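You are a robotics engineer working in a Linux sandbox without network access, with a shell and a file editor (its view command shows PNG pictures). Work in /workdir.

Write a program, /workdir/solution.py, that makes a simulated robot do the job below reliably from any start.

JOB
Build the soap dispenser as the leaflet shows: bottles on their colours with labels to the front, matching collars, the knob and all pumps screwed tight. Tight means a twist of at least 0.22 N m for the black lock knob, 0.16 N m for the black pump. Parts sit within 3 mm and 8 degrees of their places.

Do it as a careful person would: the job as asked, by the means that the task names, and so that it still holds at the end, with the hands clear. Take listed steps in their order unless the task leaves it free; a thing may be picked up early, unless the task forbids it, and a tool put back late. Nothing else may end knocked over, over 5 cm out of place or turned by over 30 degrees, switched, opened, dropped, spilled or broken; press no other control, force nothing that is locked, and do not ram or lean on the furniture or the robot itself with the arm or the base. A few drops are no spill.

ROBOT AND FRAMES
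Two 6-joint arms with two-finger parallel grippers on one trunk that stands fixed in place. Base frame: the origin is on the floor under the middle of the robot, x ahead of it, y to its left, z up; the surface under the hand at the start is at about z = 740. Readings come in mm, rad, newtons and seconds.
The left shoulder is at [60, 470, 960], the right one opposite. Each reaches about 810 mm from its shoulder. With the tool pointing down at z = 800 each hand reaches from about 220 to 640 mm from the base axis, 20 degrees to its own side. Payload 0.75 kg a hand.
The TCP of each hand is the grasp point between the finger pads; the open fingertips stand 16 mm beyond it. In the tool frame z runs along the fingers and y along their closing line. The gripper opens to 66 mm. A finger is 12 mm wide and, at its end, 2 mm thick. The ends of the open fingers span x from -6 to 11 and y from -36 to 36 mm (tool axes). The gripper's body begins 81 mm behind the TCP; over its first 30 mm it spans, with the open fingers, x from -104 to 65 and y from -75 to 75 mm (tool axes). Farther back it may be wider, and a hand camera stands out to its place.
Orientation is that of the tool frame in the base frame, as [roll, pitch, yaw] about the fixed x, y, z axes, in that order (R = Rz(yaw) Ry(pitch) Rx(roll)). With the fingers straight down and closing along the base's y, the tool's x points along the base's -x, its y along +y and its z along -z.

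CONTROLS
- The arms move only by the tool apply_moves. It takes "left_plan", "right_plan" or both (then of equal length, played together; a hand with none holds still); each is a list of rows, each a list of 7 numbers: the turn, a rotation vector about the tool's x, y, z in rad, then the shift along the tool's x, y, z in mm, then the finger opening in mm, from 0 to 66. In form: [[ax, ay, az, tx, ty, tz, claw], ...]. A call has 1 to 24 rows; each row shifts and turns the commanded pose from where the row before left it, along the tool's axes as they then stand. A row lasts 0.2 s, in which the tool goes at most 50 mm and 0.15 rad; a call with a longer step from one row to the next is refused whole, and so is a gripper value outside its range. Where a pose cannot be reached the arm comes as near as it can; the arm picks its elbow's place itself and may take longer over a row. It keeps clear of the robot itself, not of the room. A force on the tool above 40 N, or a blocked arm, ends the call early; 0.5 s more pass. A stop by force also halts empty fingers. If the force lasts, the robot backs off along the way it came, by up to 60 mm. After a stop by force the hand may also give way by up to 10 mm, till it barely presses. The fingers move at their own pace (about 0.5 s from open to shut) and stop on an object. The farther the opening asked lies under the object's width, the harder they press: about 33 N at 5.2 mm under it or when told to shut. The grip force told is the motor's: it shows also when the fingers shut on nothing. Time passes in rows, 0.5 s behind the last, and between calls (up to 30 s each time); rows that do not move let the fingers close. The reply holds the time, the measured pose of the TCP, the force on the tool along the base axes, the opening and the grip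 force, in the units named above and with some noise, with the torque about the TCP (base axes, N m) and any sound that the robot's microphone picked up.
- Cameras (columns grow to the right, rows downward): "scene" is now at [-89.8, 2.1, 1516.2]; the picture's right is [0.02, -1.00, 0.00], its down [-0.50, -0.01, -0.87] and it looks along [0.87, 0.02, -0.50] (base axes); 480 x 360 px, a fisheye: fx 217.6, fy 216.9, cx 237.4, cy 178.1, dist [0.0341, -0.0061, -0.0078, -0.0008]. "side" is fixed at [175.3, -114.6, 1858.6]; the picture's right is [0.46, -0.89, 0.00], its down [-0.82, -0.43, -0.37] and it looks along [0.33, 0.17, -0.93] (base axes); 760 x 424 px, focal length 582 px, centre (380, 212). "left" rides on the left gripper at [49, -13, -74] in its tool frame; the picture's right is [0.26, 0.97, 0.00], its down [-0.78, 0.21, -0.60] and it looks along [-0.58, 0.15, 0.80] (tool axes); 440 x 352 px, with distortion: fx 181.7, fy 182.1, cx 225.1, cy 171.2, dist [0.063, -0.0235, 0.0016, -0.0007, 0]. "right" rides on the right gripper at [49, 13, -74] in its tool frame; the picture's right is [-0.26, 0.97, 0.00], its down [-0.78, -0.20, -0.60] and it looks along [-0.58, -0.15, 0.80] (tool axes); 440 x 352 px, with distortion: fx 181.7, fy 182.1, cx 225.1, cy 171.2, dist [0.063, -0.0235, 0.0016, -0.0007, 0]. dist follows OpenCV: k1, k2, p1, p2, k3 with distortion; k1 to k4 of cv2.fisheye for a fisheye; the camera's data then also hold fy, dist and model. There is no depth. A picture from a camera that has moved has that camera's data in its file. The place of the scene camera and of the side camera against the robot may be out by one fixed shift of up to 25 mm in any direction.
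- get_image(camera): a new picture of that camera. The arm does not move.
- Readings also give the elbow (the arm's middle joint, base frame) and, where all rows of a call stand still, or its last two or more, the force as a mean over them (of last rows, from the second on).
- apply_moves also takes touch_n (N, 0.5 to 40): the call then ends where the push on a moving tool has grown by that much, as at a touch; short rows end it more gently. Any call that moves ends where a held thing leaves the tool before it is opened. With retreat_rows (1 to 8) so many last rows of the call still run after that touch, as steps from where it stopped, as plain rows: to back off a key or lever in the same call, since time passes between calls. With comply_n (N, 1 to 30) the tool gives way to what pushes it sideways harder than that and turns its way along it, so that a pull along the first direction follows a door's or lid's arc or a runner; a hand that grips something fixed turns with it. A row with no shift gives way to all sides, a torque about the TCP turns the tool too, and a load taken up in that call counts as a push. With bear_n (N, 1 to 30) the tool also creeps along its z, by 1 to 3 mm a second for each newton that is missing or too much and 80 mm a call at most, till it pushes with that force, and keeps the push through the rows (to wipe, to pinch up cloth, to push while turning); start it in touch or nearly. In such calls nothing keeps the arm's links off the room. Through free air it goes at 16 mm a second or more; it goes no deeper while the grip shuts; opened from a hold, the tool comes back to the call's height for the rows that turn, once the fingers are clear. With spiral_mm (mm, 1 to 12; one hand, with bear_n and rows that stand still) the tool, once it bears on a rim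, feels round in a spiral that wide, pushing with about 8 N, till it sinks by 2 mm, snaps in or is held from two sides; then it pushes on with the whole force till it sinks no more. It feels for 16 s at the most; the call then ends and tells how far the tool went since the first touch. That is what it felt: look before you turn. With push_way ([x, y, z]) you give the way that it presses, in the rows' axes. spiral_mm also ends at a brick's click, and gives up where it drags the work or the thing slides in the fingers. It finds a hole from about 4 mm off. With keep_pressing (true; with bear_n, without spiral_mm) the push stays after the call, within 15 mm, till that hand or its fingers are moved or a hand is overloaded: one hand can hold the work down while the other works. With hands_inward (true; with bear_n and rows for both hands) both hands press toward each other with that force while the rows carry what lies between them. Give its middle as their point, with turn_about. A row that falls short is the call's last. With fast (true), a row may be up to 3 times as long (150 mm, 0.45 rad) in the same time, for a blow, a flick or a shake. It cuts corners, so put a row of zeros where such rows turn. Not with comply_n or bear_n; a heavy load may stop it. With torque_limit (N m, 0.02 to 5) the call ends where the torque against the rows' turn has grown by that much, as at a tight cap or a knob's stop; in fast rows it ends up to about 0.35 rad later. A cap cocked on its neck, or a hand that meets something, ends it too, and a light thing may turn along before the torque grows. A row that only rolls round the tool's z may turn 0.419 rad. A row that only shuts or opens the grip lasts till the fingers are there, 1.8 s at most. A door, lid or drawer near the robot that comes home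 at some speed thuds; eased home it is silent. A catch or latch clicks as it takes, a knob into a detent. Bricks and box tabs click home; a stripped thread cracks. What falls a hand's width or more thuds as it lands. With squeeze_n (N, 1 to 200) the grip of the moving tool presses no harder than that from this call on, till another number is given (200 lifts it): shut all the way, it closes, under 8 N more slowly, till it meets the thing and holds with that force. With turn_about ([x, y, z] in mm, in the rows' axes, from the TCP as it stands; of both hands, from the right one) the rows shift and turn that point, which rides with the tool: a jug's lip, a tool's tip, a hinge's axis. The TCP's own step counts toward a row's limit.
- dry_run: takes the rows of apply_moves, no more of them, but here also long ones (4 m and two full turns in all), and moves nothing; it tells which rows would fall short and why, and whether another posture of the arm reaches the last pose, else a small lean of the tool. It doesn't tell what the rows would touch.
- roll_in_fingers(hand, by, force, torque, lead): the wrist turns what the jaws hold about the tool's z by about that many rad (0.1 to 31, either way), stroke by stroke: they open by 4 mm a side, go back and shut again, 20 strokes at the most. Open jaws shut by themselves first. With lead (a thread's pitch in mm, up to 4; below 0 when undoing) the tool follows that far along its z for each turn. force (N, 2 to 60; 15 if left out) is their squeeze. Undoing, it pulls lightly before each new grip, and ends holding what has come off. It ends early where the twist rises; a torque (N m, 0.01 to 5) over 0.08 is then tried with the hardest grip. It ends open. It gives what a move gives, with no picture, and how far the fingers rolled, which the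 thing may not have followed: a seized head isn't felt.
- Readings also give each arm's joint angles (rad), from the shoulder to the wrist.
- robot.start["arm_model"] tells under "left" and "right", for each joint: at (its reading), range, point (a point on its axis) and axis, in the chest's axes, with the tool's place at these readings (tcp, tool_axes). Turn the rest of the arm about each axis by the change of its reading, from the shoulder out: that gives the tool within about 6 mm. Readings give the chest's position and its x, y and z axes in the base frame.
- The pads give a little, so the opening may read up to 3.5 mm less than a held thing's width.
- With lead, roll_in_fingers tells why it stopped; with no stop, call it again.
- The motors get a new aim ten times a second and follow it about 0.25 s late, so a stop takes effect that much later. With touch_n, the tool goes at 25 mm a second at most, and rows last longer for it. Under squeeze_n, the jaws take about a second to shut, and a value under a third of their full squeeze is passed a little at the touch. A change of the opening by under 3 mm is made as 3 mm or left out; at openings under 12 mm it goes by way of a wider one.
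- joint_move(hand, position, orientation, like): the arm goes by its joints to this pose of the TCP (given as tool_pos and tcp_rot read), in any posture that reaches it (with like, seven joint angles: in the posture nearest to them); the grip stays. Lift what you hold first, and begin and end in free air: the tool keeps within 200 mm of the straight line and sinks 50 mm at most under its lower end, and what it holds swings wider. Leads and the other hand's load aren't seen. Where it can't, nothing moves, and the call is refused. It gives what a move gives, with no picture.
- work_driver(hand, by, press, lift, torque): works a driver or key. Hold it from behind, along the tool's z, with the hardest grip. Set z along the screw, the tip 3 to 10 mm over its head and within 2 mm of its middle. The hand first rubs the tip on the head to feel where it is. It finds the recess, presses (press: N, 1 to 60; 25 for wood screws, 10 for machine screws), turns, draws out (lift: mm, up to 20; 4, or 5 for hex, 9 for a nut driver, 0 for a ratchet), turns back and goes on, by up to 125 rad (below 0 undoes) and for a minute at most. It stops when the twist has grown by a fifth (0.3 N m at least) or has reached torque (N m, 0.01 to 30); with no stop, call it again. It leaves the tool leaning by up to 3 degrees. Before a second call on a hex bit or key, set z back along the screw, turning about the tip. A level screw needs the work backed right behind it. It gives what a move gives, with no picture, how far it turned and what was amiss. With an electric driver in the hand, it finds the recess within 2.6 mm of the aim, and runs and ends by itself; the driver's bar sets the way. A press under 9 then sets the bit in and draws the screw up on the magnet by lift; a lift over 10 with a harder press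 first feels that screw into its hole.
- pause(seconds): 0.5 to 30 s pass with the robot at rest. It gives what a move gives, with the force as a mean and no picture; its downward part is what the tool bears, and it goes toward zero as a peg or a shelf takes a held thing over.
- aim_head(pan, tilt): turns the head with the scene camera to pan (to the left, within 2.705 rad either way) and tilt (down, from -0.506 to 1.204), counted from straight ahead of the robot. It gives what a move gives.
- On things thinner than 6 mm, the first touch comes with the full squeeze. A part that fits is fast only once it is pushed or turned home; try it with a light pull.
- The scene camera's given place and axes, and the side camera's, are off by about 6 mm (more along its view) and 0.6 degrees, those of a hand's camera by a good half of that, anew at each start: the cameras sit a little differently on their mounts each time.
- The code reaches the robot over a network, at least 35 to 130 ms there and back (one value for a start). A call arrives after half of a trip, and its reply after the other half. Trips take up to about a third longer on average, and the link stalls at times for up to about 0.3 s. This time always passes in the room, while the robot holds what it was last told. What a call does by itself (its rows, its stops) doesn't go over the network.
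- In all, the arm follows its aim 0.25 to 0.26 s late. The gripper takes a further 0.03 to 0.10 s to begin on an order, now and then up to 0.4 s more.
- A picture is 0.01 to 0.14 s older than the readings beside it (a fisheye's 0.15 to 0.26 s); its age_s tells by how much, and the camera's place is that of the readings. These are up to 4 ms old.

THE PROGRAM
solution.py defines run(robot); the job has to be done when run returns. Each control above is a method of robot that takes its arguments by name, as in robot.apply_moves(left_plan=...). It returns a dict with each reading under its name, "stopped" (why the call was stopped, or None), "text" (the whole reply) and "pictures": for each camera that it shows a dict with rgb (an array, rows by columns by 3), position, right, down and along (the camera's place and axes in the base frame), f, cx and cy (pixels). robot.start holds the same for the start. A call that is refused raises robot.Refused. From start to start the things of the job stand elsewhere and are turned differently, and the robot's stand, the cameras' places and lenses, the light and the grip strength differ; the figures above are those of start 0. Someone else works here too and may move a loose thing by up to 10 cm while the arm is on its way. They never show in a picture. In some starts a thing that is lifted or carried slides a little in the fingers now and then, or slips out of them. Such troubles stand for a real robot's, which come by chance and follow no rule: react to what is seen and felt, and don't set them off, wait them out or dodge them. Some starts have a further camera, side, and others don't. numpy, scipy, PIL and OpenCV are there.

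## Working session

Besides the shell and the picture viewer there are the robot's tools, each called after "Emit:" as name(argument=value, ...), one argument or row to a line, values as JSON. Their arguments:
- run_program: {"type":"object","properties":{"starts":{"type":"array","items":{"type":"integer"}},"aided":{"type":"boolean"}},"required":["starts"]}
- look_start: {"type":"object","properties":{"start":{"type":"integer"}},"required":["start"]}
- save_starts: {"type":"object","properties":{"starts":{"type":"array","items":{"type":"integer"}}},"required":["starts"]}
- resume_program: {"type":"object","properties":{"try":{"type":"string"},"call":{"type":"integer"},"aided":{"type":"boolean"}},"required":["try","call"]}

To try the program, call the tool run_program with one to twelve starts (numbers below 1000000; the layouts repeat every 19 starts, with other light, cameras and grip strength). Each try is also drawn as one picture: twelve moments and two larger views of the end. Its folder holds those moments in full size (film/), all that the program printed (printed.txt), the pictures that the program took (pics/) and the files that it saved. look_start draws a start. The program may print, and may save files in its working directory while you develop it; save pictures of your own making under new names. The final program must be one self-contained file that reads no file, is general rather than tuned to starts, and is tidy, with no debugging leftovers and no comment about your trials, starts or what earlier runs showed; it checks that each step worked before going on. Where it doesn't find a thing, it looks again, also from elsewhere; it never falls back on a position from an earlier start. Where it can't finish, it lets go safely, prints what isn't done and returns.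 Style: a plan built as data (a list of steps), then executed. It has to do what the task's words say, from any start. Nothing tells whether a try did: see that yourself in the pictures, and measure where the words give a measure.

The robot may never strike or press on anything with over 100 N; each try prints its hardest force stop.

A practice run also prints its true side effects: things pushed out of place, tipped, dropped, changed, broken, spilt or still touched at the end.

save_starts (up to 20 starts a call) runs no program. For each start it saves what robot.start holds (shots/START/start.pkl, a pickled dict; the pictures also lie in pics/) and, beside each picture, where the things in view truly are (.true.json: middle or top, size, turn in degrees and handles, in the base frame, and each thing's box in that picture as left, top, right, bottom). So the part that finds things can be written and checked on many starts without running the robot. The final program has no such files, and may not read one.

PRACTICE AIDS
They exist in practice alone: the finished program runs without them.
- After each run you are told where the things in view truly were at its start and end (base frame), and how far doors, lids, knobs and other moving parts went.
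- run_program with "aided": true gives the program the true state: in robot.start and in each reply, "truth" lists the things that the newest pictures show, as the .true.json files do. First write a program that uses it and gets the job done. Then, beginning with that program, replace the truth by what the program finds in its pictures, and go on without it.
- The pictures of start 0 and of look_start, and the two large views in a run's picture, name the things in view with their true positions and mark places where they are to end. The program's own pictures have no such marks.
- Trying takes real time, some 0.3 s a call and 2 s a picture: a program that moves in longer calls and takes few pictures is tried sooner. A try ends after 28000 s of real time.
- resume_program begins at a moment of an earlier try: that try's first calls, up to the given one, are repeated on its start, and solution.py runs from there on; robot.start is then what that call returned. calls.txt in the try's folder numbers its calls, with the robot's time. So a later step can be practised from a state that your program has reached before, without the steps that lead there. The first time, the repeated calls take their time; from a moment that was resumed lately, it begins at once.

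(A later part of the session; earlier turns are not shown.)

```bash
cd /workdir; cat src/50_vision.py src/55_search.py
```

```text
# ---------------------------------------------------------------- pictures

# Of two tints that meet at an outline, the earlier one tells what to look for.
ORDER = {tint: rank for rank, tint in enumerate(("shade", *TINTS[:-1], None))}
CONTRASTS = np.array([[1, 0, -1], [-0.8, 1.6, -0.8], [-1, 0, 1], [-0.4] * 3, [0.4] * 3, [1, 0, -1], [0.33] * 3, [-0.4] * 3])
BLEED = np.array([0.3, 0.3, 0.3, 0.22, 0.0, 0.1, 0.0, 0.3])  # pixels that a tint loses to its surroundings
TELLING = np.array([1, 1, 1, 1, 0.4, 1, 1, 1])  # white parts look grey in the shade
NEAR = 450.0  # a thing farther from the camera is not judged by its match
# A finger at y > 0 with the jaws shut: its straight outlines (ends and outward way), and its two convex parts.
FINGER_EDGES = np.array([[[8.3, 2.5, 14.63], [13.4, 12.69, -9.99], [1, 1, 0]], [[5.35, 0, 16.26], [-1.77, -0.18, 15.81], [0, 0, 1]],
                         [[-4.0, 0.51, 9.69], [-16.95, 4.15, -25.93], [-1, 0, 0]]])
FINGER_PARTS = [np.array(part) + [0.5, 0, -0.8] for part in (
    [[7.5, 0, 17], [7.6, 2, 17], [-2.5, 0, 17], [-2.5, 2, 17], [19, 5, -36], [18.6, 24, -36], [-27, 7, -52], [-27, 28, -52]],
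    [[15, 4, -24], [15, 19, -24], [26, 6, -42], [26, 29, -42], [27, 7, -52], [27, 30, -52], [-27, 7, -52], [-27, 30, -52],
     [-27, 8, -80], [-27, 30, -80], [15, 8, -68], [15, 30, -68]])]


def ramp(value, low, high):
    return np.clip((value - low) / (high - low), 0, 1)


class Outline:
    """Outline samples of one thing, in its frame, each with the tint that marks it and that tint's side."""

    def __init__(self, thing, points, tangents, outward, tints, signs):
        self.thing, self.points, self.tangents, self.outward = thing, points, tangents, outward
        self.tints, self.signs = tints, signs

    def __len__(self):
        return len(self.points)

    def only(self, chosen):
        return Outline(self.thing, *(a[chosen] for a in (self.points, self.tangents, self.outward, self.tints, self.signs)))


class View:
    """A picture and the camera that took it."""

    def __init__(self, picture, camera, hand=None, opening=OPEN):
        self.lens, self.camera, self.hand, self.opening = picture, camera, hand, opening
        self.height, self.width = picture["rgb"].shape[:2]
        self.refresh()
        rgb = cv2.GaussianBlur(picture["rgb"].astype(np.float32), (0, 0), 0.6)
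        self.mask_fingers()
        rgb /= self.table_colour(rgb)
        light = rgb.mean(2)
        self.light, self.contrast = light + 0.15, np.einsum("hwc,kc->khw", rgb, CONTRASTS).astype(np.float32)
        red, green, blue = np.moveaxis(rgb, 2, 0) / (light + 0.1)
        level = np.log(light + 0.05)
        self.likeness = np.array([
            ramp(red - blue, 0.2, 0.7) * ramp(red - green, 0.15, 0.45),
            ramp(green - np.maximum(red, blue), 0.06, 0.3), ramp(blue - red, 0.12, 0.5),
            ramp(light, 0.85, 0.3) * ramp(np.ptp(rgb, axis=2), 0.25, 0.15), ramp(light, 1.0, 1.35),
            ramp(red - blue, 0.2, 0.5) * ramp(red - green, 0.5, 0.38), 4 * level, -2 * level], np.float32)

    def refresh(self):
        self.pose, self.twists = self.camera.place()
        self.eye = self.pose[:3, 3]

    def is_near(self, thing):
        return norm(thing.pose()[:3, 3] - self.eye) < NEAR

    def project(self, points):
        return self.through_lens((points - self.eye) @ self.pose[:3, :3])

    def through_lens(self, local):
        flat = local[..., :2] / np.maximum(local[..., 2:], 0.5)
        k, square = self.lens["dist"], np.sum(flat ** 2, -1, keepdims=True)
        if self.lens["model"] == "fisheye":
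            angle = np.arctan(np.sqrt(square))
            flat = flat * angle / np.sqrt(square + 1e-12) * np.polyval([*k[3::-1], 1], angle ** 2)
        else:
            skew = np.array([k[3], k[2]])
            flat = flat * (np.polyval([k[4], k[1], k[0], 1], np.minimum(square, 3)) + 2 * np.clip(flat, -2, 2) @ skew[:, None]) \
                + np.minimum(square, 3) * skew
        return flat * [self.lens["f"], self.lens["fy"]] + [self.lens["cx"], self.lens["cy"]]

    def on_level(self, pixels, z):
        """Where the rays of pixels meet a level plane."""
        matrix = np.array([[self.lens["f"], 0, self.lens["cx"]], [0, self.lens["fy"], self.lens["cy"]], [0, 0, 1]])
        undistort = cv2.fisheye.undistortPoints if self.lens["model"] == "fisheye" else cv2.undistortPoints
        flat = undistort(np.asarray(pixels, float).reshape(-1, 1, 2), matrix, np.array(self.lens["dist"], float))[:, 0]
        rays = np.c_[flat, np.ones(len(flat))] @ self.pose[:3, :3].T
        return self.eye + rays * (z - self.eye[2]) / np.minimum(rays[:, 2:], -1e-3)

    def mask_fingers(self):
        hidden = np.zeros((self.height, self.width), np.uint8)
        for side in (-1, 1) if self.hand else ():
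            for part in FINGER_PARTS:
                corners = (part + [0, self.opening / 2, 0]) * [1, side, 1]
                lines = corners[:, None, None] + (corners[None, :, None] - corners[:, None, None]) * np.linspace(0, 0.5, 5)[:, None]
                pixels = self.project(apply(self.hand.place()[0], lines.reshape(-1, 3)))
                cv2.fillConvexPoly(hidden, cv2.convexHull(np.clip(pixels, -2000, 2000).astype(np.int32)), 1)
        self.clear = 1 - cv2.dilate(hidden, np.ones((5, 5), np.uint8))
        self.clear[[0, 1, -2, -1], :] = self.clear[:, [0, 1, -2, -1]] = 0

    def table_colour(self, rgb):
        """The camera's colour of the bare table, from its pictures so far."""
        spots = np.mgrid[220:700:12, -550:550:12, TABLE:TABLE + 1].reshape(3, -1).T
        pixels = self.project(spots)
        seen = self.pick(rgb, pixels[self.pick(self.clear, pixels) > 0])
        if len(seen) > 300 and self.eye[2] > TABLE + 270:
            self.camera.greys.append(np.median(seen, 0))
        return np.median(self.camera.greys or [np.median(rgb, (0, 1))], 0).astype(np.float32)

    def pick(self, image, pixels, layers=None):
        u = np.clip(pixels[..., 0] + 0.5, 0, self.width - 1).astype(int)
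        v = np.clip(pixels[..., 1] + 0.5, 0, self.height - 1).astype(int)
        return image[v, u] if layers is None else image[layers, v, u]

    def blend(self, images, layers, pixels):
        corner = np.floor(pixels)
        u, v = np.moveaxis(pixels - corner, -1, 0)
        return sum(weight * self.pick(images, corner + step, layers) for step, weight in
                   (((0, 0), (1 - u) * (1 - v)), ((1, 0), u * (1 - v)), ((0, 1), (1 - u) * v), ((1, 1), u * v)))

    def image_of(self, outline, pose):
        """The samples' places in the room and the picture, their normals, lengths and the pixels in a mm."""
        points = apply(pose, outline.points)
        pixels = self.project(points)
        along = self.project(apply(pose, outline.points + 0.1 * outline.tangents)) - pixels
        across = self.project(apply(pose, outline.points + 0.1 * outline.outward)) - pixels
        normals = unit(along[:, ::-1] * [1, -1])
        scale = 10 * np.sum(normals * across, 1)
        return points, pixels, normals * np.sign(scale)[:, None], 10 * norm(along), np.abs(scale) + 1e-6

    def bare_outline(self, thing, pose, spacing):
        """A thing's outline, spacing pixels apart, as if nothing hid it; and the solid of each sample."""
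        points, tangents, outward, owner = thing.shape.outline(apply(inverse(pose), self.eye))
        outline = Outline(thing, points, tangents, outward, thing.shape.tints[owner], np.ones(len(points)))
        chosen = np.diff(np.cumsum(self.image_of(outline, pose)[3]) // spacing, prepend=-1) > 0
        return outline.only(chosen), owner[chosen]

    def trace(self, thing, scenery):
        """The part of a thing's outline that this picture should show."""
        pose = thing.pose()
        outline, owner = self.bare_outline(thing, pose, 2.0)
        points, pixels, normals, _, scale = self.image_of(outline, pose)
        shown = np.all([self.pick(self.clear, pixels + k * normals) > 0 for k in (-1.5, 1.5)], 0)
        shown &= (points - self.eye) @ self.pose[:3, 2] > 25
        outline, owner, points, step = outline.only(shown), owner[shown], points[shown], np.maximum(1.2, 1.5 / scale[shown])
        outward = outline.outward @ pose[:3, :3].T
        depth = np.minimum(step, np.array([solid.half.min() for solid in thing.shape.solids])[owner])
        beside = np.r_[points - depth[:, None] * outward, points + step[:, None] * outward]
        inside, outside = scenery.first_hits(self.eye, beside)[0].reshape(2, -1)
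        ranks, tints = np.array([ORDER[solid.tint] for solid in scenery.solids] + [ORDER[None]]), scenery.tints
        own = ranks[inside] < ranks[outside]
        outline.tints, outline.signs = np.where(own, tints[inside], tints[outside]), np.where(own, 1, -1)
        return outline.only((inside == scenery.first[thing] + owner) & (ranks[inside] != ranks[outside]))

    def finger_outline(self):
        rows = [[*(a + (b - a) * share + [0, self.opening / 2, 0]) * [1, side, 1], *(b - a) * [1, side, 1] / 10, *out * [1, side, 1]]
                for side in (-1, 1) for a, b, out in FINGER_EDGES for share in np.linspace(0, 1, 14)]
        points, tangents, outward = np.hsplit(np.array(rows), 3)
        return Outline(self.hand, points, tangents, unit(outward), np.full(len(rows), TINTS.index("black")), np.ones(len(rows)))

    def agreement(self, tints, signs, pixels, across):
        """From -1 to 1: how well the tints on both sides of pixels match an outline there."""
        step = self.pick(self.likeness, pixels - across, tints) - self.pick(self.likeness, pixels + across, tints)
        step = np.clip(np.where(tints == METAL, np.abs(step), signs * step), -1, 1)
        return np.where(self.pick(self.clear, pixels) > 0, step, 0.2)

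    def edges_near(self, outline, pixels, normals, reach):
        """How far along its normal each sample's edge lies, and how plain that edge is."""
        offsets = np.arange(-reach - 1.5, reach + 1.6, 0.5)
        probes = pixels[:, None] + normals[:, None] * offsets[:, None]
        profile = self.blend(self.contrast, outline.tints[:, None], probes)
        step = (profile[:, :-4] - profile[:, 4:]) / self.pick(self.light, pixels)[:, None]
        step = np.where(outline.tints[:, None] == METAL, np.abs(step), outline.signs[:, None] * step)
        left, middle, right = step[:, :-2], step[:, 1:-1], step[:, 2:]
        peaks = middle * ((middle >= left) & (middle > right))
        best = np.argmax(peaks * np.exp(-0.5 * (offsets[3:-3] / (reach + 0.5)) ** 2), 1)[:, None]
        left, middle, right, peak = (np.take_along_axis(a, best, 1)[:, 0] for a in (left, middle, right, peaks))
        found = offsets[3:-3][best[:, 0]] + 0.25 * np.clip((right - left) / np.maximum(2 * middle - left - right, 1e-6), -1, 1)
        return found + outline.signs * BLEED[outline.tints], ramp(peak, 0.04, 0.16)

    def slopes(self, outline):
        """The samples in the picture, and how their pixels move with each correction."""
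        pose, twists = outline.thing.place()
        points, pixels, normals, _, scale = self.image_of(outline, pose)
        gradient = np.stack([self.project(points + 0.1 * axis) - pixels for axis in np.eye(3)], -1) * 10
        return pixels, normals, scale, np.concatenate([np.cross(points[:, None], gradient), gradient], -1) @ (twists - self.twists)

    def align(self, outlines, belief):
        """Tries shifts along the most doubtful ways and moves the belief to the one that matches best."""
        pixels, normals, _, slopes = (np.concatenate(a) for a in zip(*map(self.slopes, outlines)))
        some = slice(None, None, len(pixels) // 250 + 1)
        tints, signs = (np.concatenate([getattr(o, name) for o in outlines])[some] for name in ("tints", "signs"))
        pixels, normals, slopes = pixels[some], normals[some], slopes[some]
        flat = slopes.reshape(-1, slopes.shape[-1])
        variances, ways = np.linalg.eigh(flat @ belief.spread @ flat.T)
        sizes = np.sqrt(np.maximum(variances[-3:], 1e-9) / len(pixels))
        if sizes[-1] < 1.0:
            return
        modes = belief.spread @ flat.T @ ways[:, -3:] / np.sqrt(np.maximum(variances[-3:], 1e-9))
        gap = max(2.0, sizes.prod() ** (1 / 3) / 3.5)
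        trials = np.stack(np.meshgrid(*[np.arange(-(3.5 * s // gap), 3.5 * s // gap + 1) * gap / s for s in sizes]), -1).reshape(-1, 3)
        moved = pixels + np.einsum("nik,tk->tni", slopes @ modes, trials)
        scores = self.agreement(tints, signs, moved, gap * normals).mean(1) - 0.006 * np.sum(trials ** 2, 1)
        belief.state += modes @ trials[np.argmax(scores)]
        self.refresh()

    def refine(self, outlines, belief, prior, reaches):
        """Draws the outlines onto the edges; gives the new covariance."""
        for reach in reaches:
            information, pull = 0, 0
            for outline in outlines:
                pixels, normals, scale, slopes = self.slopes(outline)
                found, plain = self.edges_near(outline, pixels, normals, reach)
                noise = np.hypot(0.35, 0.25 * scale) * np.where(outline.tints == METAL, 2, 1)
                weights = plain / (1 + (found / (0.3 * reach + 0.5 * noise)) ** 2)
                weights /= noise ** 2 * max(1, plain.sum() / 12)
                slopes = np.einsum("ni,nik->nk", normals, slopes)
                information = information + slopes.T @ (weights[:, None] * slopes)
                pull = pull + slopes.T @ (weights * (found + slopes @ (belief.state - prior)))
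            spread = np.linalg.solve(np.eye(len(prior)) + belief.spread @ information, belief.spread)
            belief.state = prior + spread @ pull
            self.refresh()
        return (spread + spread.T) / 2

    def match(self, outline):
        """The share of an outline that lies on edges of the right tint."""
        _, pixels, normals, _, scale = self.image_of(outline, outline.thing.place()[0])
        found, plain = self.edges_near(outline, pixels, normals, 2.5)
        tinted = ramp(self.agreement(outline.tints, outline.signs, pixels, np.maximum(1.5, 1.5 * scale)[:, None] * normals), 0.02, 0.2)
        return np.average(plain * tinted * (np.abs(found) < 1.2 + 0.5 * scale), weights=TELLING[outline.tints])


def fit(view, sought, things, belief, least=0.45):
    """Fits things to a picture. Gives the match and the outline's size of each that the picture should show."""
    def outlines():
        scenery = Scenery(things)
        return [outline for outline in (view.trace(thing, scenery) for thing in sought) if len(outline) >= 8]

    view.refresh()
    prior, shown = belief.state.copy(), outlines()
    if shown:
        view.align(shown, belief)
        view.refine(outlines() or shown, belief, prior, (6, 4, 3))
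        shown = outlines()
    good = [outline for outline in shown if view.match(outline) > least]
    if good:
        belief.spread = view.refine(good, belief, prior, (3, 2, 2))
    else:
        belief.state = prior
        view.refresh()
    return {outline.thing: (view.match(outline), len(outline)) for outline in shown}


def quality(seen):
    return sum(match * size ** 0.5 for match, size in seen.values()) / (sum(size ** 0.5 for _, size in seen.values()) + 2)


def refit(view, seen, sought, things, belief, start, doubts, gain):
    """Fits again from start with more doubt, and keeps that only where it matches clearly better."""
    kept = belief.saved()
    belief.restore(start)
    for part, doubt in doubts:
        belief.fade(part, 1.0, doubt)
    again = fit(view, sought, things, belief)
    if quality(again) > max(0.55, quality({thing: seen[thing] for thing in sought if thing in seen}) + gain):
        return {**{thing: seen[thing] for thing in seen if thing not in sought}, **again}
    belief.restore(kept)
    view.refresh()
    return seen


def observe(view, things, belief):
    """Fits the known things to a picture, allowing for a camera or single things that are farther off than believed."""
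    sought = [thing for thing in things if thing.known and len(thing.shape.edges) and not (view.hand and thing.kind == "leaflet")]
    start = belief.saved()
    seen = fit(view, sought, things, belief)
    if view.hand and seen and quality(seen) < 0.65:
        doubts = [(view.hand.lasting, 0.4 * JOINT_DOUBT)] + [(thing.part, 0.3 * thing.slack) for thing in seen]
        seen = refit(view, seen, sought, things, belief, start, doubts, 0.1)
    for thing in sought:
        family = [other for other in sought if thing in (other, other.carrier)]
        for scale in (1, 3.5):
            shown = {other: seen[other] for other in family if other in seen}
            if view.is_near(thing) and sum(size for _, size in shown.values()) > 20 and quality(shown) < 0.5:
                doubts = [(thing.part, scale * thing.slack * [1, 1, 1, 1, 1, 1 / scale])]
                seen = refit(view, seen, family, things, belief, belief.saved(), doubts, 0.2)
    return seen


def fit_mount(view, belief):
    """Finds where the hand's camera sits from the open fingers in its picture."""
    prior, fingers = belief.state.copy(), view.finger_outline()
    view.clear[:] = 1
    for _ in range(3):
        view.align([fingers], belief)
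        spread = view.refine([fingers], belief, prior, (8, 6, 4, 3, 2))
        found = view.match(fingers) > 0.85
        if found:
            break
    belief.state, belief.spread = (belief.state, spread) if found else (prior, belief.spread)
    view.refresh()
    view.mask_fingers()
    return found


# ---------------------------------------------------------------- finding things anywhere in a picture

WORK_AREA = np.array([[150.0, -760.0], [860.0, 680.0]])
LABEL_POINTS = np.mgrid[-15:16:6, -26.3:-26, 34:80:9].reshape(3, -1).T


class Lookout:
    """How to seek a kind of thing: the tint at a mark on it, the size of a search cell, the ways it may rest, the merit asked."""

    def __init__(self, tint, mark, cell, rests, least, doubt=STANDING, reach=720):
        self.tint, self.mark, self.cell = TINTS.index(tint), np.array(mark, float), cell
        self.rests, self.least, self.doubt, self.reach = rests, least, doubt, reach


def headings(count, span=2 * np.pi, first=0.0, height=0.0, tilt=np.eye(3)):
    return [frame(rz(first + span * k / count) @ tilt, (0, 0, TABLE + height)) for k in range(count)]


LYING_PUMPS = [rest for roll in (0.37, 2.77) for rest in headings(24, height=16.4, tilt=ry(1.53) @ rz(roll))]
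LYING_BOTTLES = headings(24, height=26, tilt=ry(np.pi / 2))
LOOKOUTS = {
    "leaflet": Lookout("white", (0, -29, 132), 80, headings(11, 1.4, -2.2), 0.4, STANDING * [1, 1, 1, 2, 2, 1], 1100),
    "rack": Lookout("wood", (0, 0, RACK_TOP), 50, headings(20, np.pi), 0.6),
    "stand": Lookout("green", (0, POCKET_Y, FLOOR), 40, headings(48), 0.55),
    "plate": Lookout("metal", (22, 0, 4), 50, headings(48, height=REST_TOP), 0.68),
    "knob": Lookout("black", (0, 0, 12), 30, headings(1), 0.85),
    "pump": Lookout("black", (0, 0, 9), 30, LYING_PUMPS, 0.68, LYING),
    **{f"{colour} bottle": Lookout(colour, (0, 0, 80), 40, headings(7, np.pi / 2), 0.55) for colour in COLOURS},
    **{f"{colour} collar": Lookout(colour, (0, 0, 9), 30, headings(1), 0.75) for colour in COLOURS},
}
AFTER_A_FALL = {
    "plate": Lookout("metal", (22, 0, 4), 50, headings(48), 0.68),
    **{f"{colour} bottle": Lookout(colour, (0, 0, 70), 50, LYING_BOTTLES, 0.55, LYING) for colour in COLOURS},
}


def search_cells(view, lookout, scenery, near):
    """Middles of the cells in which the picture shows the tint of a mark and no known thing explains it."""
    level = apply(lookout.rests[0], lookout.mark)[2]
    likeness = view.likeness[lookout.tint]
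    if lookout.tint == METAL:
        likeness = likeness - cv2.blur(likeness, (31, 31))
    pixels = np.argwhere((likeness > 0.25) & (view.clear > 0))[:, ::-1]
    if not len(pixels):
        return []
    points = view.on_level(pixels[::len(pixels) // 6000 + 1], level)
    points = points[np.all((points[:, :2] > WORK_AREA[0]) & (points[:, :2] < WORK_AREA[1]), 1)]
    points = points[np.min([norm((points - shoulder(side))[:, :2]) for side in SIDE], 0) < lookout.reach]
    if near is not None:
        points = points[norm(points[:, :2] - near[:2]) < 190]
    hits, depths = scenery.first_hits(view.eye, points)
    points = points[(hits < 0) | ((scenery.tints[hits] != lookout.tint) & (depths > norm(points - view.eye)))]
    cells, counts = np.unique(np.round(points[:, :2] / lookout.cell), axis=0, return_counts=True)
    return [np.r_[cells[k] * lookout.cell, level] for k in np.argsort(-counts)[:60] if counts[k] > 1]


def best_shift(view, thing, pose, mark, reach):
    """The level shift of a pose at which its outline agrees best with the picture: agreement and new pose."""
    spot = apply(pose, mark)
    pixel = view.project(spot)
    rate = max(np.sqrt(abs(np.linalg.det(view.project(spot + np.eye(3)[:2]) - pixel))), 0.05)
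    step = max(reach / 4, 1 / rate)
    outline, _ = view.bare_outline(thing, pose, max(1.5, rate * norm(np.ptp(thing.shape.skin, axis=0)) / 25))
    _, pixels, normals, _, _ = view.image_of(outline, pose)
    offsets = np.arange(-np.ceil(reach / step), np.ceil(reach / step) + 1) * step
    shifts = np.stack(np.meshgrid(offsets, offsets, [0]), -1).reshape(-1, 3)
    moved = pixels + (view.project(spot + shifts) - pixel)[:, None]
    scores = view.agreement(outline.tints, outline.signs, moved, max(1.2, 0.8 * step * rate) * normals).mean(1)
    return scores.max(), shifted(pose, shifts[np.argmax(scores)])


def guesses_on_table(view, thing, lookout, scenery, near):
    """Poses that a loose thing may have: agreement, pose, doubt and carrier."""
    poses = [shifted(rest, (cell - apply(rest, lookout.mark)) * [1, 1, 0])
             for cell in search_cells(view, lookout, scenery, near) for rest in lookout.rests]
    return [(*best_shift(view, thing, pose, lookout.mark, lookout.cell / 2), lookout.doubt, None) for pose in poses]


def guesses_in_rack(view, thing, rack):
    poses = [rack.pose() @ frame(rz(angle), (x, 0, RACK_TOP)) for x in RACK_HOLES for angle in np.arange(16) * np.pi / 8]
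    return [(*best_shift(view, thing, pose, (0, 0, 25), 2.0), PERCHED, rack) for pose in poses]


def guesses_in_fingers(view, thing):
    """A held thing may have swung about the closing line, and slid along the fingers."""
    tool = thing.carrier.place()[0]
    poses = [tool @ frame(ry(swing), (0, 0, thing.handling.depth + slide)) @ frame(p=(0, 0, -thing.handling.depth)) @ inverse(tool) @ thing.pose()
             for swing in np.arange(-12, 13) * 0.1 for slide in (-6, 0, 6)]
    return [(*best_shift(view, thing, pose, thing.handling.pinch, 5.0), GRIPPED, thing.carrier) for pose in poses]


def guesses_on_seat(view, thing):
    """A thing that was set on another may have stuck on its way down, askew."""
    tilts = [np.eye(3)] + [turned(tilt * rz(k * np.pi / 4)[0]) for tilt in (0.2, 0.4) for k in range(8)]
    poses = [lifted(thing.pose() @ frame(tilt), rise) for tilt in tilts for rise in (0, 8, 16, 24)]
    return [(*best_shift(view, thing, pose, LOOKOUTS[thing.kind].mark, 5.0), 2 * PERCHED, thing.carrier) for pose in poses]


def try_guess(view, probe, things, belief, pose, doubt, carrier):
    """Fits a guess to the picture and takes it back; gives its merit and its fitted pose."""
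    saved = belief.saved()
    probe.put(pose, doubt, carrier)
    prior, merit = belief.state.copy(), 0.0
    for reaches in ((5, 4, 3), (3, 2), ()):
        outline = view.trace(probe, Scenery([*things, probe]))
        if len(outline) < 8:
            break
        if reaches:
            view.refine([outline], belief, prior, reaches)
        else:
            whole = len(view.bare_outline(probe, probe.pose(), 2.0)[0])
            merit = view.match(outline) * min(1.0, len(outline) / np.clip(0.6 * whole, 22, 45 if carrier else 70)) ** 0.5
    pose = probe.pose()
    belief.restore(saved)
    view.refresh()
    return merit, pose


def search(view, thing, things, belief, near=None):
    """Seeks a thing all over a picture, or near a place, and puts it where it is found."""
    probe, things = copy.copy(thing), [other for other in things if other is not thing and not other.astray]
    probe.shape, scenery = SHAPES[thing.kind], Scenery(things)
    if thing.held:
        guesses = guesses_in_fingers(view, probe)
    else:
        guesses = guesses_on_table(view, probe, LOOKOUTS[thing.kind], scenery, near)
        if thing.fallen and thing.kind in AFTER_A_FALL:
            guesses += guesses_on_table(view, probe, AFTER_A_FALL[thing.kind], scenery, near)
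        if thing.carrier and thing.carrier.kind == "stand":
            guesses += guesses_on_seat(view, probe)
        if thing.kind == "pump":
            guesses += [guess for rack in things if rack.kind == "rack" and rack.known for guess in guesses_in_rack(view, probe, rack)]
    tried, best = [], (LOOKOUTS[thing.kind].least, None)
    for agreement, pose, doubt, carrier in sorted(guesses, key=lambda guess: -guess[0])[:300]:
        skin = apply(pose, probe.shape.skin)
        if agreement < 0.15 or len(tried) == 10:
            break
        if any(norm(skin - other).max() < 14 for other in tried) or sum(norm(skin - other).min() < 60 for other in tried) > 3:
            continue
        room = 0 if carrier else 8
        if scenery.gaps(apply(pose, [LOOKOUTS[thing.kind].mark]), floor=0)[0] > room and scenery.gaps(skin, floor=0).min() > -12:
            tried.append(skin)
            merit, fitted = try_guess(view, probe, things, belief, pose, doubt, carrier)
            if merit > best[0]:
                best = merit, (fitted, doubt, carrier)
    if best[1]:
        thing.put(*best[1])
        if not thing.carrier:
            thing.shape, thing.votes = probe.shape, np.zeros(4)
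    return bool(best[1])


def label_votes(view, bottle, scenery):
    """For each of a bottle's four faces: above 0 where the picture shows paper, below 0 where it shows none."""
    votes, own = np.zeros(4), scenery.first[bottle] + np.arange(len(bottle.shape.solids))
    for k in range(4):
        face = bottle.pose() @ frame(rz(k * np.pi / 2))
        points = apply(face, LABEL_POINTS)
        pixels = view.project(points)
        shown = (view.pick(view.clear, pixels) > 0) & np.isin(scenery.first_hits(view.eye, points)[0], own)
        facing = unit(view.eye - points.mean(0)) @ -face[:3, 1]
        if facing > 0.15 and shown.sum() > 8:
            bare = np.mean(view.pick(view.likeness[bottle.shape.tints[0]], pixels[shown]) > 0.6)
            votes[k] = (1 - 2 * bare) * min(1.0, shown.mean() * cv2.contourArea(cv2.convexHull(pixels.astype(np.float32))) / 40)
    return votes


def note_label(view, bottle, scenery):
    """Once the label's face is seen, or the three others are, the bottle's frame is turned to have it in front."""
    bottle.votes = np.clip(bottle.votes + label_votes(view, bottle, scenery), -1.5, 1.5)
    face = int(np.argmax(bottle.votes))
    if bottle.votes[face] > 0.6 or (np.sort(bottle.votes)[2] < -0.6 < bottle.votes[face]):
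        bottle.rest, bottle.votes = bottle.rest @ frame(rz(face * np.pi / 2)), np.roll(bottle.votes, -face)
        bottle.shape = LABELLED[bottle.kind]


def note_spout(view, pump, scenery):
    """Turns a pump about its axis where the picture shows its spout elsewhere than believed."""
    turns = np.array([frame(rz(angle)) for angle in np.arange(72) * np.pi / 36])
    lines = np.mgrid[-8:9:8, -31:-16:3.5, 40:41].reshape(3, -1).T
    points = apply_each(pump.pose() @ turns, lines)
    pixels = view.project(points)
    shown = (view.pick(view.clear, pixels) > 0).reshape(72, 3, -1)
    black = view.pick(view.likeness[TINTS.index("black")], pixels).reshape(72, 3, -1)
    believed = points[0].reshape(3, -1, 3)[1]
    open_to_view = shown[0, 1] & (scenery.first_hits(view.eye, believed)[1] > norm(believed - view.eye) - 12)
    if open_to_view.sum() >= 3 and black[0, 1, open_to_view].mean() < 0.35:
        scores = (shown[:, 1] * black[:, 1] * (1 - (black[:, 0] + black[:, 2]) / 2)).mean(1) * (points[..., 2].min(1) > TABLE - 8)
        best = np.argmax(scores + 0.5 * (np.roll(scores, 1) + np.roll(scores, -1)))
        if scores[best] > 0.4:
            pump.put(pump.pose() @ turns[best], np.maximum(pump.slack, TURNED) * 0.5, pump.carrier)
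```

```bash
cd /workdir; cat src/60_planning.py; cat dev/harness.py; cat dev/mk.sh
```

```text
# ---------------------------------------------------------------- planning

HAND_BODY = np.array([*([0, y, -82, 24] for y in (-52, -26, 0, 26, 52)), [50, -11, -84, 16], [50, 11, -84, 16],
                      [-86, 0, -110, 35], [-45, 0, -115, 26], [0, 0, -130, 34], [0, 0, -170, 36], [0, 0, -205, 45]], float)
JOINT_SPARE = np.array([0.05, 0.06, 0.22, 0.1, 0.1, 0.1])
JOINT_EASE = np.array([0.3, 0.3, 0.45, 0.8, 0.5, 0.5])
STANDOFF = 75.0
CRUISE = TABLE + 160  # hands and loads travel above this level where they can
DETOUR = 3.2  # the cost of setting a part down to take it anew

Seats = namedtuple("Seats", "carrier poses rims")  # poses on the carrier; heights at which the part may catch on its way down
Move = namedtuple("Move", "cost arm handling grasp seats seat")


def hand_balls(opening):
    """Balls that fill the hand: their middles, their radii, and the gap wanted round each."""
    rise = np.array([1, 5, 10, 16, 24, 34, 46, 60, 74.0])
    half, radius = np.minimum(5.5 + 0.33 * rise, 26), np.minimum(1 + 0.215 * rise, 12)
    fingers = [np.c_[2 + across * (half - radius), side * (opening / 2 + 0.1 * rise + radius), 16 - rise, radius]
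               for side in (-1, 1) for across in (-1, 0, 1)]
    balls = np.vstack([*fingers, HAND_BODY])
    return balls[:, :3], balls[:, 3], np.clip(1.5 + 0.3 * (16 - balls[:, 2]), 2, 25)


def strain(arm, tools):
    """The cost of tool poses from the joints' nearness to their limits; infinite out of reach."""
    q = joints_for(arm.side, tools) - arm.offsets()
    room = np.minimum(q - JOINT_LOW, JOINT_HIGH - q)
    costs = np.sum(ramp(room - JOINT_SPARE, JOINT_EASE, 0) ** 2 + 5 * ramp(room, JOINT_SPARE, 0), -1)
    return np.where(room.min(-1) > 0, costs, np.inf)


def crowding(scenery, tools, opening):
    """The cost of tool poses from the hand's nearness to things; infinite where it would touch."""
    middles, radii, wanted = hand_balls(opening)
    ease = (scenery.gaps(apply_each(tools, middles), radii) / wanted).min(-1)
    return np.where(ease > 0, 4 * ramp(ease, 1, 0) ** 2 + 5 * ramp(ease, 0.25, 0), np.inf)


class Handling:
    """A way to hold a part: across a pinch point that lies depth beyond the TCP, at various yaws and leans."""

    def __init__(self, kind, width, opening, pinch, depth, leans, yaws=np.arange(24) * np.pi / 12, cost=0.0):
        self.width, self.opening, self.pinch, self.depth, self.leans = width, opening, np.array(pinch, float), depth, leans
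        grasps = np.array([self.grasp(yaw, lean) for lean in leans for yaw in yaws])
        middles, radii, _ = hand_balls(width + 3)
        clear = Scenery([fixture(kind, np.eye(4))]).gaps(apply_each(grasps, middles), radii, floor=-1e3).min(1) > 1
        self.grasps, self.costs = grasps[clear], np.repeat(cost + np.abs(leans) + (np.array(leans) < 0) * 0.2, len(yaws))[clear]

    def grasp(self, yaw, lean):
        R = pointing(yaw, lean)
        return frame(R, self.pinch + 4 * abs(lean) * UP - R @ [1.5, 0, self.depth])


CARRYING = {
    "plate": [Handling("plate", 31.8, 52, (0, 43, 2), 4.5, (-0.3, 0, 0.1, 0.2, 0.3, 0.4, 0.55, 0.7, 0.85), (-np.pi / 2, np.pi / 2)),
              *(Handling("plate", 53.4, OPEN, (x, 0, 2), 6, (0, 0.15, 0.3, 0.45, 0.6), (0, np.pi), 1.5) for x in (-35, 35))],
    "knob": [Handling("knob", 28, 52, (0, 0, 10.5), 11, (-0.3, 0, 0.2, 0.4, 0.55, 0.7))],
    "pump": [Handling("pump", 32.8, 54, (0, 0, 10), 10, (-0.3, 0, 0.25, 0.5, 0.7)),
             Handling("pump", 32.8, 48, (0, 0, 7), 12, (-1.3, -1.15, -1.0, 0.85, 1.0, 1.15, 1.3), np.arange(36) * np.pi / 18),
             Handling("pump", 11, 26, (0, 0, -21), 9, (-1.9, -1.57, -1.25, 1.25, 1.57, 1.9), cost=0.5)],
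    **dict.fromkeys(BOTTLES, [Handling("blue bottle", 23.6, 50, (0, 0, 116), 7, (-0.3, 0, 0.2, 0.4, 0.6, 0.8)),
                              Handling("blue bottle", 52, OPEN, (0, 0, 58), 6, (-1.0, 0.8, 1.0, 1.2), np.arange(4) * np.pi / 2, 4.0)]),
    **dict.fromkeys(COLLARS, [Handling("blue collar", 39.4, 60, (0, 0, 5.5), 13, (-0.3, 0, 0.2, 0.4, 0.55))]),
}


def site_costs(arm, scenery, opening, grasps, seats):
    """For each seat and grasp, the cost of coming to the tool pose from behind and of rising from it."""
    tools = (seats.carrier.pose() @ seats.poses if seats.carrier else seats.poses)[:, None] @ grasps
    behind, above = within_reach(arm.side, backed(tools, STANDOFF)), lifted(tools, max(seats.rims, default=0) + 6)
    costs = strain(arm, tools) + 0.3 * strain(arm, behind) + 0.6 * strain(arm, above)
    for pose in arm.shunned:
        costs += 2 * ramp(norm(apply_each(tools, HAND_BODY[:, :3]) - apply(pose, HAND_BODY[:, :3])).max(-1), 70, 25)
    for poses in (tools, backed(tools, 30), behind, above) if scenery else ():
        reached = np.isfinite(costs)
        if reached.any():
            costs[reached] += (1.0 if poses is tools else 0.3) * crowding(scenery, poses[reached], opening)
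    return costs


def spare_seats(cell, thing):
    """Where a part can be set down for a while: the plate on its rest, anything else on the bare table, a pump also in the rack."""
    scenery, rack, rest, spares = cell.scenery(thing), cell.thing("rack"), cell.thing("rest"), []
    if thing.kind == "plate":
        poses = [rest.pose() @ frame(rz(yaw + skew)) @ frame(p=(0, y, REST_TOP)) for yaw in (0, np.pi) for skew in (-0.2, 0, 0.2) for y in (-20, 0, 14)]
        poses = [pose for pose in poses if apply(pose, thing.shape.skin)[:, 0].min() > PLATFORM_EDGE + 6]
        scenery = cell.scenery(thing, rest)
    else:
        grid, room, rests = (40, 60, LYING_PUMPS[::3]) if thing.kind == "pump" else (20, 30, headings(8))
        spots = np.mgrid[220:641:grid, -480:321:grid, 0:1].reshape(3, -1).T
        spots = spots[scenery.gaps(spots + (TABLE + 8) * UP, cap=room, floor=0) >= room]
        poses = [shifted(pose, spot) for spot in spots if cv2.pointPolygonTest(cell.ground, spot[:2].tolist(), True) > 10 for pose in rests]
    if poses:
        poses = np.array(poses)
        spares.append(Seats(None, poses[scenery.gaps(apply_each(poses, thing.shape.skin[::3]), cap=10, floor=0).min(1) > 8], ()))
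    if thing.kind == "pump":
        holes = [hole for hole in np.array([(x, 0, RACK_TOP) for x in RACK_HOLES]) if scenery.gaps(apply(rack.pose(), [hole + 15 * UP]))[0] > 5]
        spares.append(Seats(rack, np.array([frame(rz(k * np.pi / 6), hole) for hole in holes for k in range(12)]), (94, 23)))
    return [spare for spare in spares if len(spare.poses)]


def plan_move(cell, thing, seats, detours=True, obstacles=()):
    """The best way to bring a part to its seats: straight there, or first to a spare seat from which that is easier."""
    arms, scenery = cell.arms.values(), cell.scenery(thing, more=obstacles)

    def costs(arm, handling, grasps, places, checked=True):
        return site_costs(arm, checked and scenery, handling.opening, grasps, places)

    def holds_at(places):
        """Arms and grasps that serve at one of the places, with their costs."""
        options = [(arm, handling, handling.costs + costs(arm, handling, handling.grasps, places).min(0) + 0.7 * arm.parked)
                   for arm in arms for handling in CARRYING[thing.kind]]
        least = min(cost.min() for _, _, cost in options) + 2 * DETOUR
        return [(arm, handling, handling.grasps[cost < least], cost[cost < least]) for arm, handling, cost in options if cost.min() < least]

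    def least_costs(holds, places, checked):
        return np.min([(cost + costs(arm, handling, grasps, places, checked)).min(1) for arm, handling, grasps, cost in holds], 0)

    def cheapest(places, extra):
        tables = [(cost + costs(arm, handling, grasps, places) + extra, arm, handling, grasps) for arm, handling, grasps, cost in starts]
        table, arm, handling, grasps = min(tables, key=lambda entry: entry[0].min())
        seat, grasp = np.unravel_index(table.argmin(), table.shape)
        return Move(table.min(), arm, handling, grasps[grasp], places, places.poses[seat])

    starts = [(arm, thing.handling, (inverse(thing.pose()) @ arm.pose())[None], 0) for arm in arms if thing.carrier is arm.hand]
    starts = starts or holds_at(Seats(None, thing.pose()[None], (94 if thing.carrier or thing.kind == "pump" else 0,)))
    if not starts:
        return Move(np.inf, *[None] * 5)
    best = cheapest(seats, 0)
    ends = detours and best.cost > DETOUR and holds_at(seats)
    for spare in spare_seats(cell, thing) if ends else ():
        poses = spare.carrier.pose() @ spare.poses if spare.carrier else spare.poses
        squeeze = 2 * ramp(scenery.gaps(apply_each(poses, thing.shape.skin), floor=0).min(1), 30, 10) * (not spare.carrier)
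        chosen = np.argsort(least_costs(starts, spare, False) + squeeze + least_costs(ends, spare, False))[:30]
        spare = spare._replace(poses=spare.poses[chosen])
        best = min(best, cheapest(spare, (DETOUR + squeeze[chosen] + least_costs(ends, spare, True))[:, None]), key=lambda move: move.cost)
    return best


def path_rows(side, path):
    """How many rows each stretch of a joint path takes, and the tool's poses along it."""
    poses = np.array([forward(side, q) for q in path])
    cosines = (np.einsum("kij,kij->k", poses[1:, :3, :3], poses[:-1, :3, :3]) - 1) / 2
    rows = [norm(np.diff(poses[:, :3, 3], axis=0)) / 38, np.arccos(np.clip(cosines, -1, 1)) / 0.135, np.abs(np.diff(path, axis=0)).max(1) / 0.16]
    return np.max(rows, 0) + 1e-6, poses


def route(arm, scenery, goal, load):
    """Joint waypoints to a goal that keep the hand and its load (points in the tool's frame) clear."""
    middles, radii, _ = hand_balls(max(arm.width(), arm.claw))
    middles, radii = np.vstack([middles, load]), np.r_[radii, np.zeros(len(load))]

    def leg(a, b, tight_ends):
        rows, poses = path_rows(arm.side, np.linspace(a, b, int(np.abs(b - a).max() / 0.07) + 4))
        balls = apply_each(poses, middles)
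        gaps = scenery.gaps(balls, radii, 35.0).min(1)
        sideways = norm(np.diff(poses[:, :2, 3], axis=0)) / 38
        low = ramp((balls[1:, :, 2] - radii).min(1), CRUISE, CRUISE - 40) @ sideways
        lack = min([10.0, *(gaps[end] - 0.3 * abs(gaps[end]) - 0.5 for end in tight_ends)]) - gaps.min()
        return rows.sum() + 1.5 * low + 25 * ramp(gaps[1:], 35, 0) ** 2 @ rows + 300 * (lack > 0) + 1e4 * (lack > 4)

    def stops_near(q):
        pose = forward(arm.side, q)
        inward = unit((shoulder(arm.side) - pose[:3, 3]) * [1, 1, 0])
        poses = [shifted(pose, up * UP + back * inward) for up in (40, 90, 150) for back in (0, 60, 140) if pose[2, 3] + up < 1120]
        stops = [joints_for(arm.side, pose) for pose in (*poses, backed(pose, 60))] + [q - (0, up, 0, 0, 0, 0) for up in (0.15, 0.3)]
        return [q] + [stop for stop in stops if within_limits(stop - arm.offsets())]

    start, end = arm.joints(), joints_for(arm.side, within_reach(arm.side, goal))
    starts = [(leg(start, stop, [0]), stop) for stop in stops_near(start)]
    ends = [(leg(stop, end, [-1]), stop) for stop in stops_near(end)]
    pairs = sorted(((a + b + np.abs(p - q).max() / 0.16, a + b, p, q) for a, p in starts for b, q in ends), key=lambda pair: pair[0])
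    best = 1e4, None
    for least, so_far, p, q in pairs:
        if least < best[0]:
            cost = so_far + leg(p, q, [0] * (p is start) + [-1] * (q is end))
            best = min(best, (cost, [start, p, q, end]), key=lambda option: option[0])
    if best[1] is None:
        raise NoWay("there is no clear way for the arm")
    return best[1]


def timed(side, waypoints):
    """One joint position for each row along waypoints, eased at both ends."""
    path = np.vstack([np.linspace(a, b, 12) for a, b in zip(waypoints, waypoints[1:])])
    times = np.r_[0, np.cumsum(path_rows(side, path)[0])]
    paces = np.r_[0.35, 0.7, np.ones(max(int(times[-1] - 1.0), 0)), 0.7, 0.35]
    moments = np.cumsum(paces) / paces.sum() * times[-1]
    return np.transpose([np.interp(moments, times, joint) for joint in path.T])


def viewpoints(arm, scenery, points, yaw=None, facing=None, distances=(170, 240, 310)):
    """Tool poses from which the hand's camera sees points well, with their costs, best first."""
    middle, view = points.mean(0), arm.camera.last_open_view
    bearing = np.arctan2(*(middle - shoulder(arm.side))[[1, 0]])
    turns, leans, backs = np.array([(turn, lean, back) for turn in np.arange(-7, 8) * 0.35 for lean in (-0.25, 0.0, 0.25, 0.5, 0.75) for back in distances]).T
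    axes = np.array([frame(pointing(bearing + turn, lean), middle) for turn, lean in zip(turns, leans)])
    tools = backed(axes, backs[:, None])
    tools = np.vstack([tools, shifted(tools, tools[:, :3, 0] * backs[:, None] * 0.6)])
    eyes = tools @ inverse(arm.pose()) @ arm.camera.pose()
    local = (points - eyes[:, None, :3, 3]) @ eyes[:, :3, :3]
    shown = (view.pick(view.clear, view.through_lens(local)) > 0) & (local[..., 2] > 40)
    costs = 0.5 * strain(arm, tools) + 6 * (1 - shown.mean(1)) + norm(eyes[:, :3, 3] - middle) / 300
    costs += 0.1 * np.abs(joints_for(arm.side, tools) - arm.joints()).max(1) + 2 * ramp(tools[:, 2, 3], CRUISE + 30, CRUISE - 30)
    if yaw is not None:
        costs += np.tile(np.abs(turns - yaw * SIDE[arm.side]), 2)
    if facing is not None:
        costs += 8 * ramp(unit(eyes[:, :3, 3] - middle) @ facing, 0.5, 0.1)
    best = [k for k in np.argsort(costs)[:25] if costs[k] < np.inf]
    for k in best:
        depths = scenery.first_hits(eyes[k, :3, 3], points)[1]
        costs[k] += 6 * np.mean(shown[k] & (depths < norm(points - eyes[k, :3, 3]) - 30)) + 2 * crowding(scenery, tools[k], OPEN + 20)
    return sorted(((costs[k], arm, tools[k]) for k in best if costs[k] < np.inf), key=lambda option: option[0])
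class _D: n=0; log=[]; truth=None; seen={}; pic=None; out=None; t=0
def _say(*a): print(f"#{_D.n} t{_D.t:.0f}",*a,file=_D.out,flush=True)
def _where(): return '>'.join(f.name for f in _tb.extract_stack() if f.name in('survey','take','put','aim','lower','tighten','recover','seek','seek_label','let_go','settle','travel','park','wring','on','grip','finish','dip','confirm','inspect','lift','set_aside'))
_call=Link.call
def _logged(s,c,**a):
    r=_call(s,c,**a); _D.n+=1; _D.t=r.get('t',_D.t)
    _D.log.append((_D.n,c,_where(),a,{k:v for k,v in r.items() if k not in('pictures','arm_model')}))
    if c=='get_image':
        _D.truth=r.get('truth'); _D.pic=r['pictures'][a['camera']]
        dump_state((_D.cell,a['camera'],_D.pic,_D.truth,[_D.cell.things.index(t) for t in getattr(_D,'seeking',())]),f'snaps/look{_D.n}.pk')
    if r.get('stopped') or 'out of reach' in r['text'] or 'heard' in r['text'] or 'sound' in r['text']:
        _say('   >>',_where(),' | '.join(l for l in r['text'].split('\n') if not l.startswith(('left_','right_','t:','chest','head','left joints','right joints','taken')))[:330])
    return r
Link.call=_logged
_observe,_fit0=observe,fit
def observe(view,things,belief):
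    _D.seen=_observe(view,things,belief); return _D.seen
_look=Cell.look
def _looked(s,arm,seeking=()):
    _D.seeking=seeking; known=[t for t in s.things if t.known and not t.astray]; t0=_tm.process_time(); r=_look(s,arm,seeking)
    new=[short(t.kind) for t in s.things if t.known and not t.astray and t not in known]
    _say('  look',arm.side[0],_where(),f'{_tm.process_time()-t0:.1f}s',('NEW '+' '.join(new)) if new else '',tell(s,_D.seen,_D.truth)); return r
Cell.look=_looked
_plan_move=plan_move
def plan_move(cell,thing,seats,*a):
    m=_plan_move(cell,thing,seats,*a)
    if m.cost==np.inf: _say(" plan",thing.kind,"NONE"); return m
    _say(f" plan {thing.kind} {m.arm.side} h{CARRYING[thing.kind].index(m.handling)} cost {m.cost:.1f} lean {np.arccos(min(1,-m.grasp[2,2]))*np.sign(-m.grasp[2,0]):.2f}",'' if m.seats is seats else f'via {m.seat[:2,3].round()}'); return m
_plan_strokes=plan_strokes
def plan_strokes(*a):
    o=_plan_strokes(*a); _say(f" strokes {o[0].side} lean {o[1]} span {o[3]-o[2]:.1f}"); return o
def _wrap(owner,name,text):
    f=owner[name] if isinstance(owner,dict) else getattr(owner,name)
    def g(*a,**k):
        n=_D.n; r=f(*a,**k); _say('   ',name,f'[{_D.n-n}]',text(r,*a,**k)); return r
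    if isinstance(owner,dict): owner[name]=g
    else: setattr(owner,name,g)
_f=lambda v,d=1:'('+','.join(f'{x:.{d}f}' for x in v)+')'
_wrap(Arm,'settle',lambda r,s,goal,point,*a,**k:f"{r} off {s.miss(goal,point)[0]:.1f} {1e3*s.miss(goal,point)[1]:.0f}mrad z {s.level(point)-apply(goal,point)[2]:.1f} q3 {s.read_joints()[2]:.2f}")
_wrap(Arm,'grip',lambda r,s,o:f"{o} -> {r} F{_f(s.reading('wrist_force'),0)} grip {s.reading('finger_force')}")
_lower=lower
def lower(arm,point,rim): _D.before=apply(forward(arm.side,arm.dipped(arm.joints(),point,rim)),point); return _lower(arm,point,rim)
_wrap(_G,'lower',lambda r,arm,point,rim:f"{r} {_f(apply(arm.pose(),point)-_D.before)} F{_f(arm.reading('wrist_force'),0)} w {arm.width()}")
def _placed(r,cell,thing,move):
    e=inverse((move.seats.carrier.pose() if move.seats.carrier else np.eye(4))@move.seat)@thing.pose()
    return f"off {_f(e[:3,3])} turn {_f(np.degrees(turn_of(e[:3,:3])))}"
_wrap(_G,'put',_placed)
_spout=note_spout
def note_spout(view,pump,sc):
    a=pump.pose(); _spout(view,pump,sc)
    if apart(a,pump.pose())[1]>0.01: _say(' SPOUT turned',np.degrees(apart(a,pump.pose())[1]).round())
_wrap(Stroke,'on',lambda r,s,angle,*a,**k:f"{r} {angle:.2f} made {s.made():.2f} twist {s.twist():.2f} lead {1e3*s.arm.lead()[5]:.0f} w {s.arm.width()}")
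_recover=recover
def recover(cell):
    import sys; _say(' TROUBLE',sys.exc_info()[1]); _recover(cell)
_perform,_survey,_build,_Cell,_run=perform,survey,build_plan,Cell,run
class _Stop(BaseException): pass
def perform(cell,step):
    if step.action is _survey: return None if RESUME else _perform(cell,step)
    k=_D.words.index(step.words)-1
    if k<0: _say('STEP -1'); return _perform(cell,step)
    if ONLY and k not in ONLY: return
    if ONLY and step.kind=='pump' and step.action is fit_part:
        for t in cell.things:
            if t.kind=='pump' and t.carrier is cell.thing('rack'): t.fixed=True
        if all(t.fixed for t in cell.things if t.kind=='pump'): raise _Stop
    dump_state((cell,_D.n,k),f'snaps/step{k}.pk'); _say(f'STEP {k}',step.words)
    if k>=STOP_AT:
        if STOP_AT==0:
            for t in cell.things:
                if t.kind=='pump' and t.carrier is None:
                    for yaw in (0.0,1.0,-1.0): cell.look_at(apply(t.pose(),t.shape.skin[::7]),['right'],yaw=yaw,distances=(130,170))
            dump_state((cell,_D.n,k),'snaps/world.pk')
        raise _Stop
    _perform(cell,step)
    if step.action is tighten: _say(' turned',[round(t.turned,2) for t in cell.things if t.turned])
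def build_plan(stand):
    plan=_build(stand); _D.words=[s.words for s in plan]; return plan[_D.first+1 if RESUME else 0:]
def run(robot):
    _os.makedirs('snaps',exist_ok=True); _D.out=open('trace.txt','w'); _D.first=0
    if RESUME:
        _D.cell,_D.n,_D.first=load_state(RESUME); _D.cell.link.robot=robot; _D.cell.link.readings=robot.start
    else: _D.cell=_Cell(robot)
    keep=_D.cell; _G['Cell']=type('Cell',(),{'__new__':lambda c,r:(_G.__setitem__('Cell',_Cell),keep)[1]})
    try: _run(robot)
    except _Stop: pass
    finally: _say('END'); _pk.dump(_D.log,open('calls.pk','wb'))
# usage: mk.sh [stop_at] [resume snapshot]
cd /workdir; { cat src/*.py dev/snap.py; echo "STOP_AT=${1:-99}; RESUME='${2:-}'; ONLY=[${3:-}]"; cat dev/harness.py; } > solution.py; python3 -c "exec(open('solution.py').read())" && echo built
```

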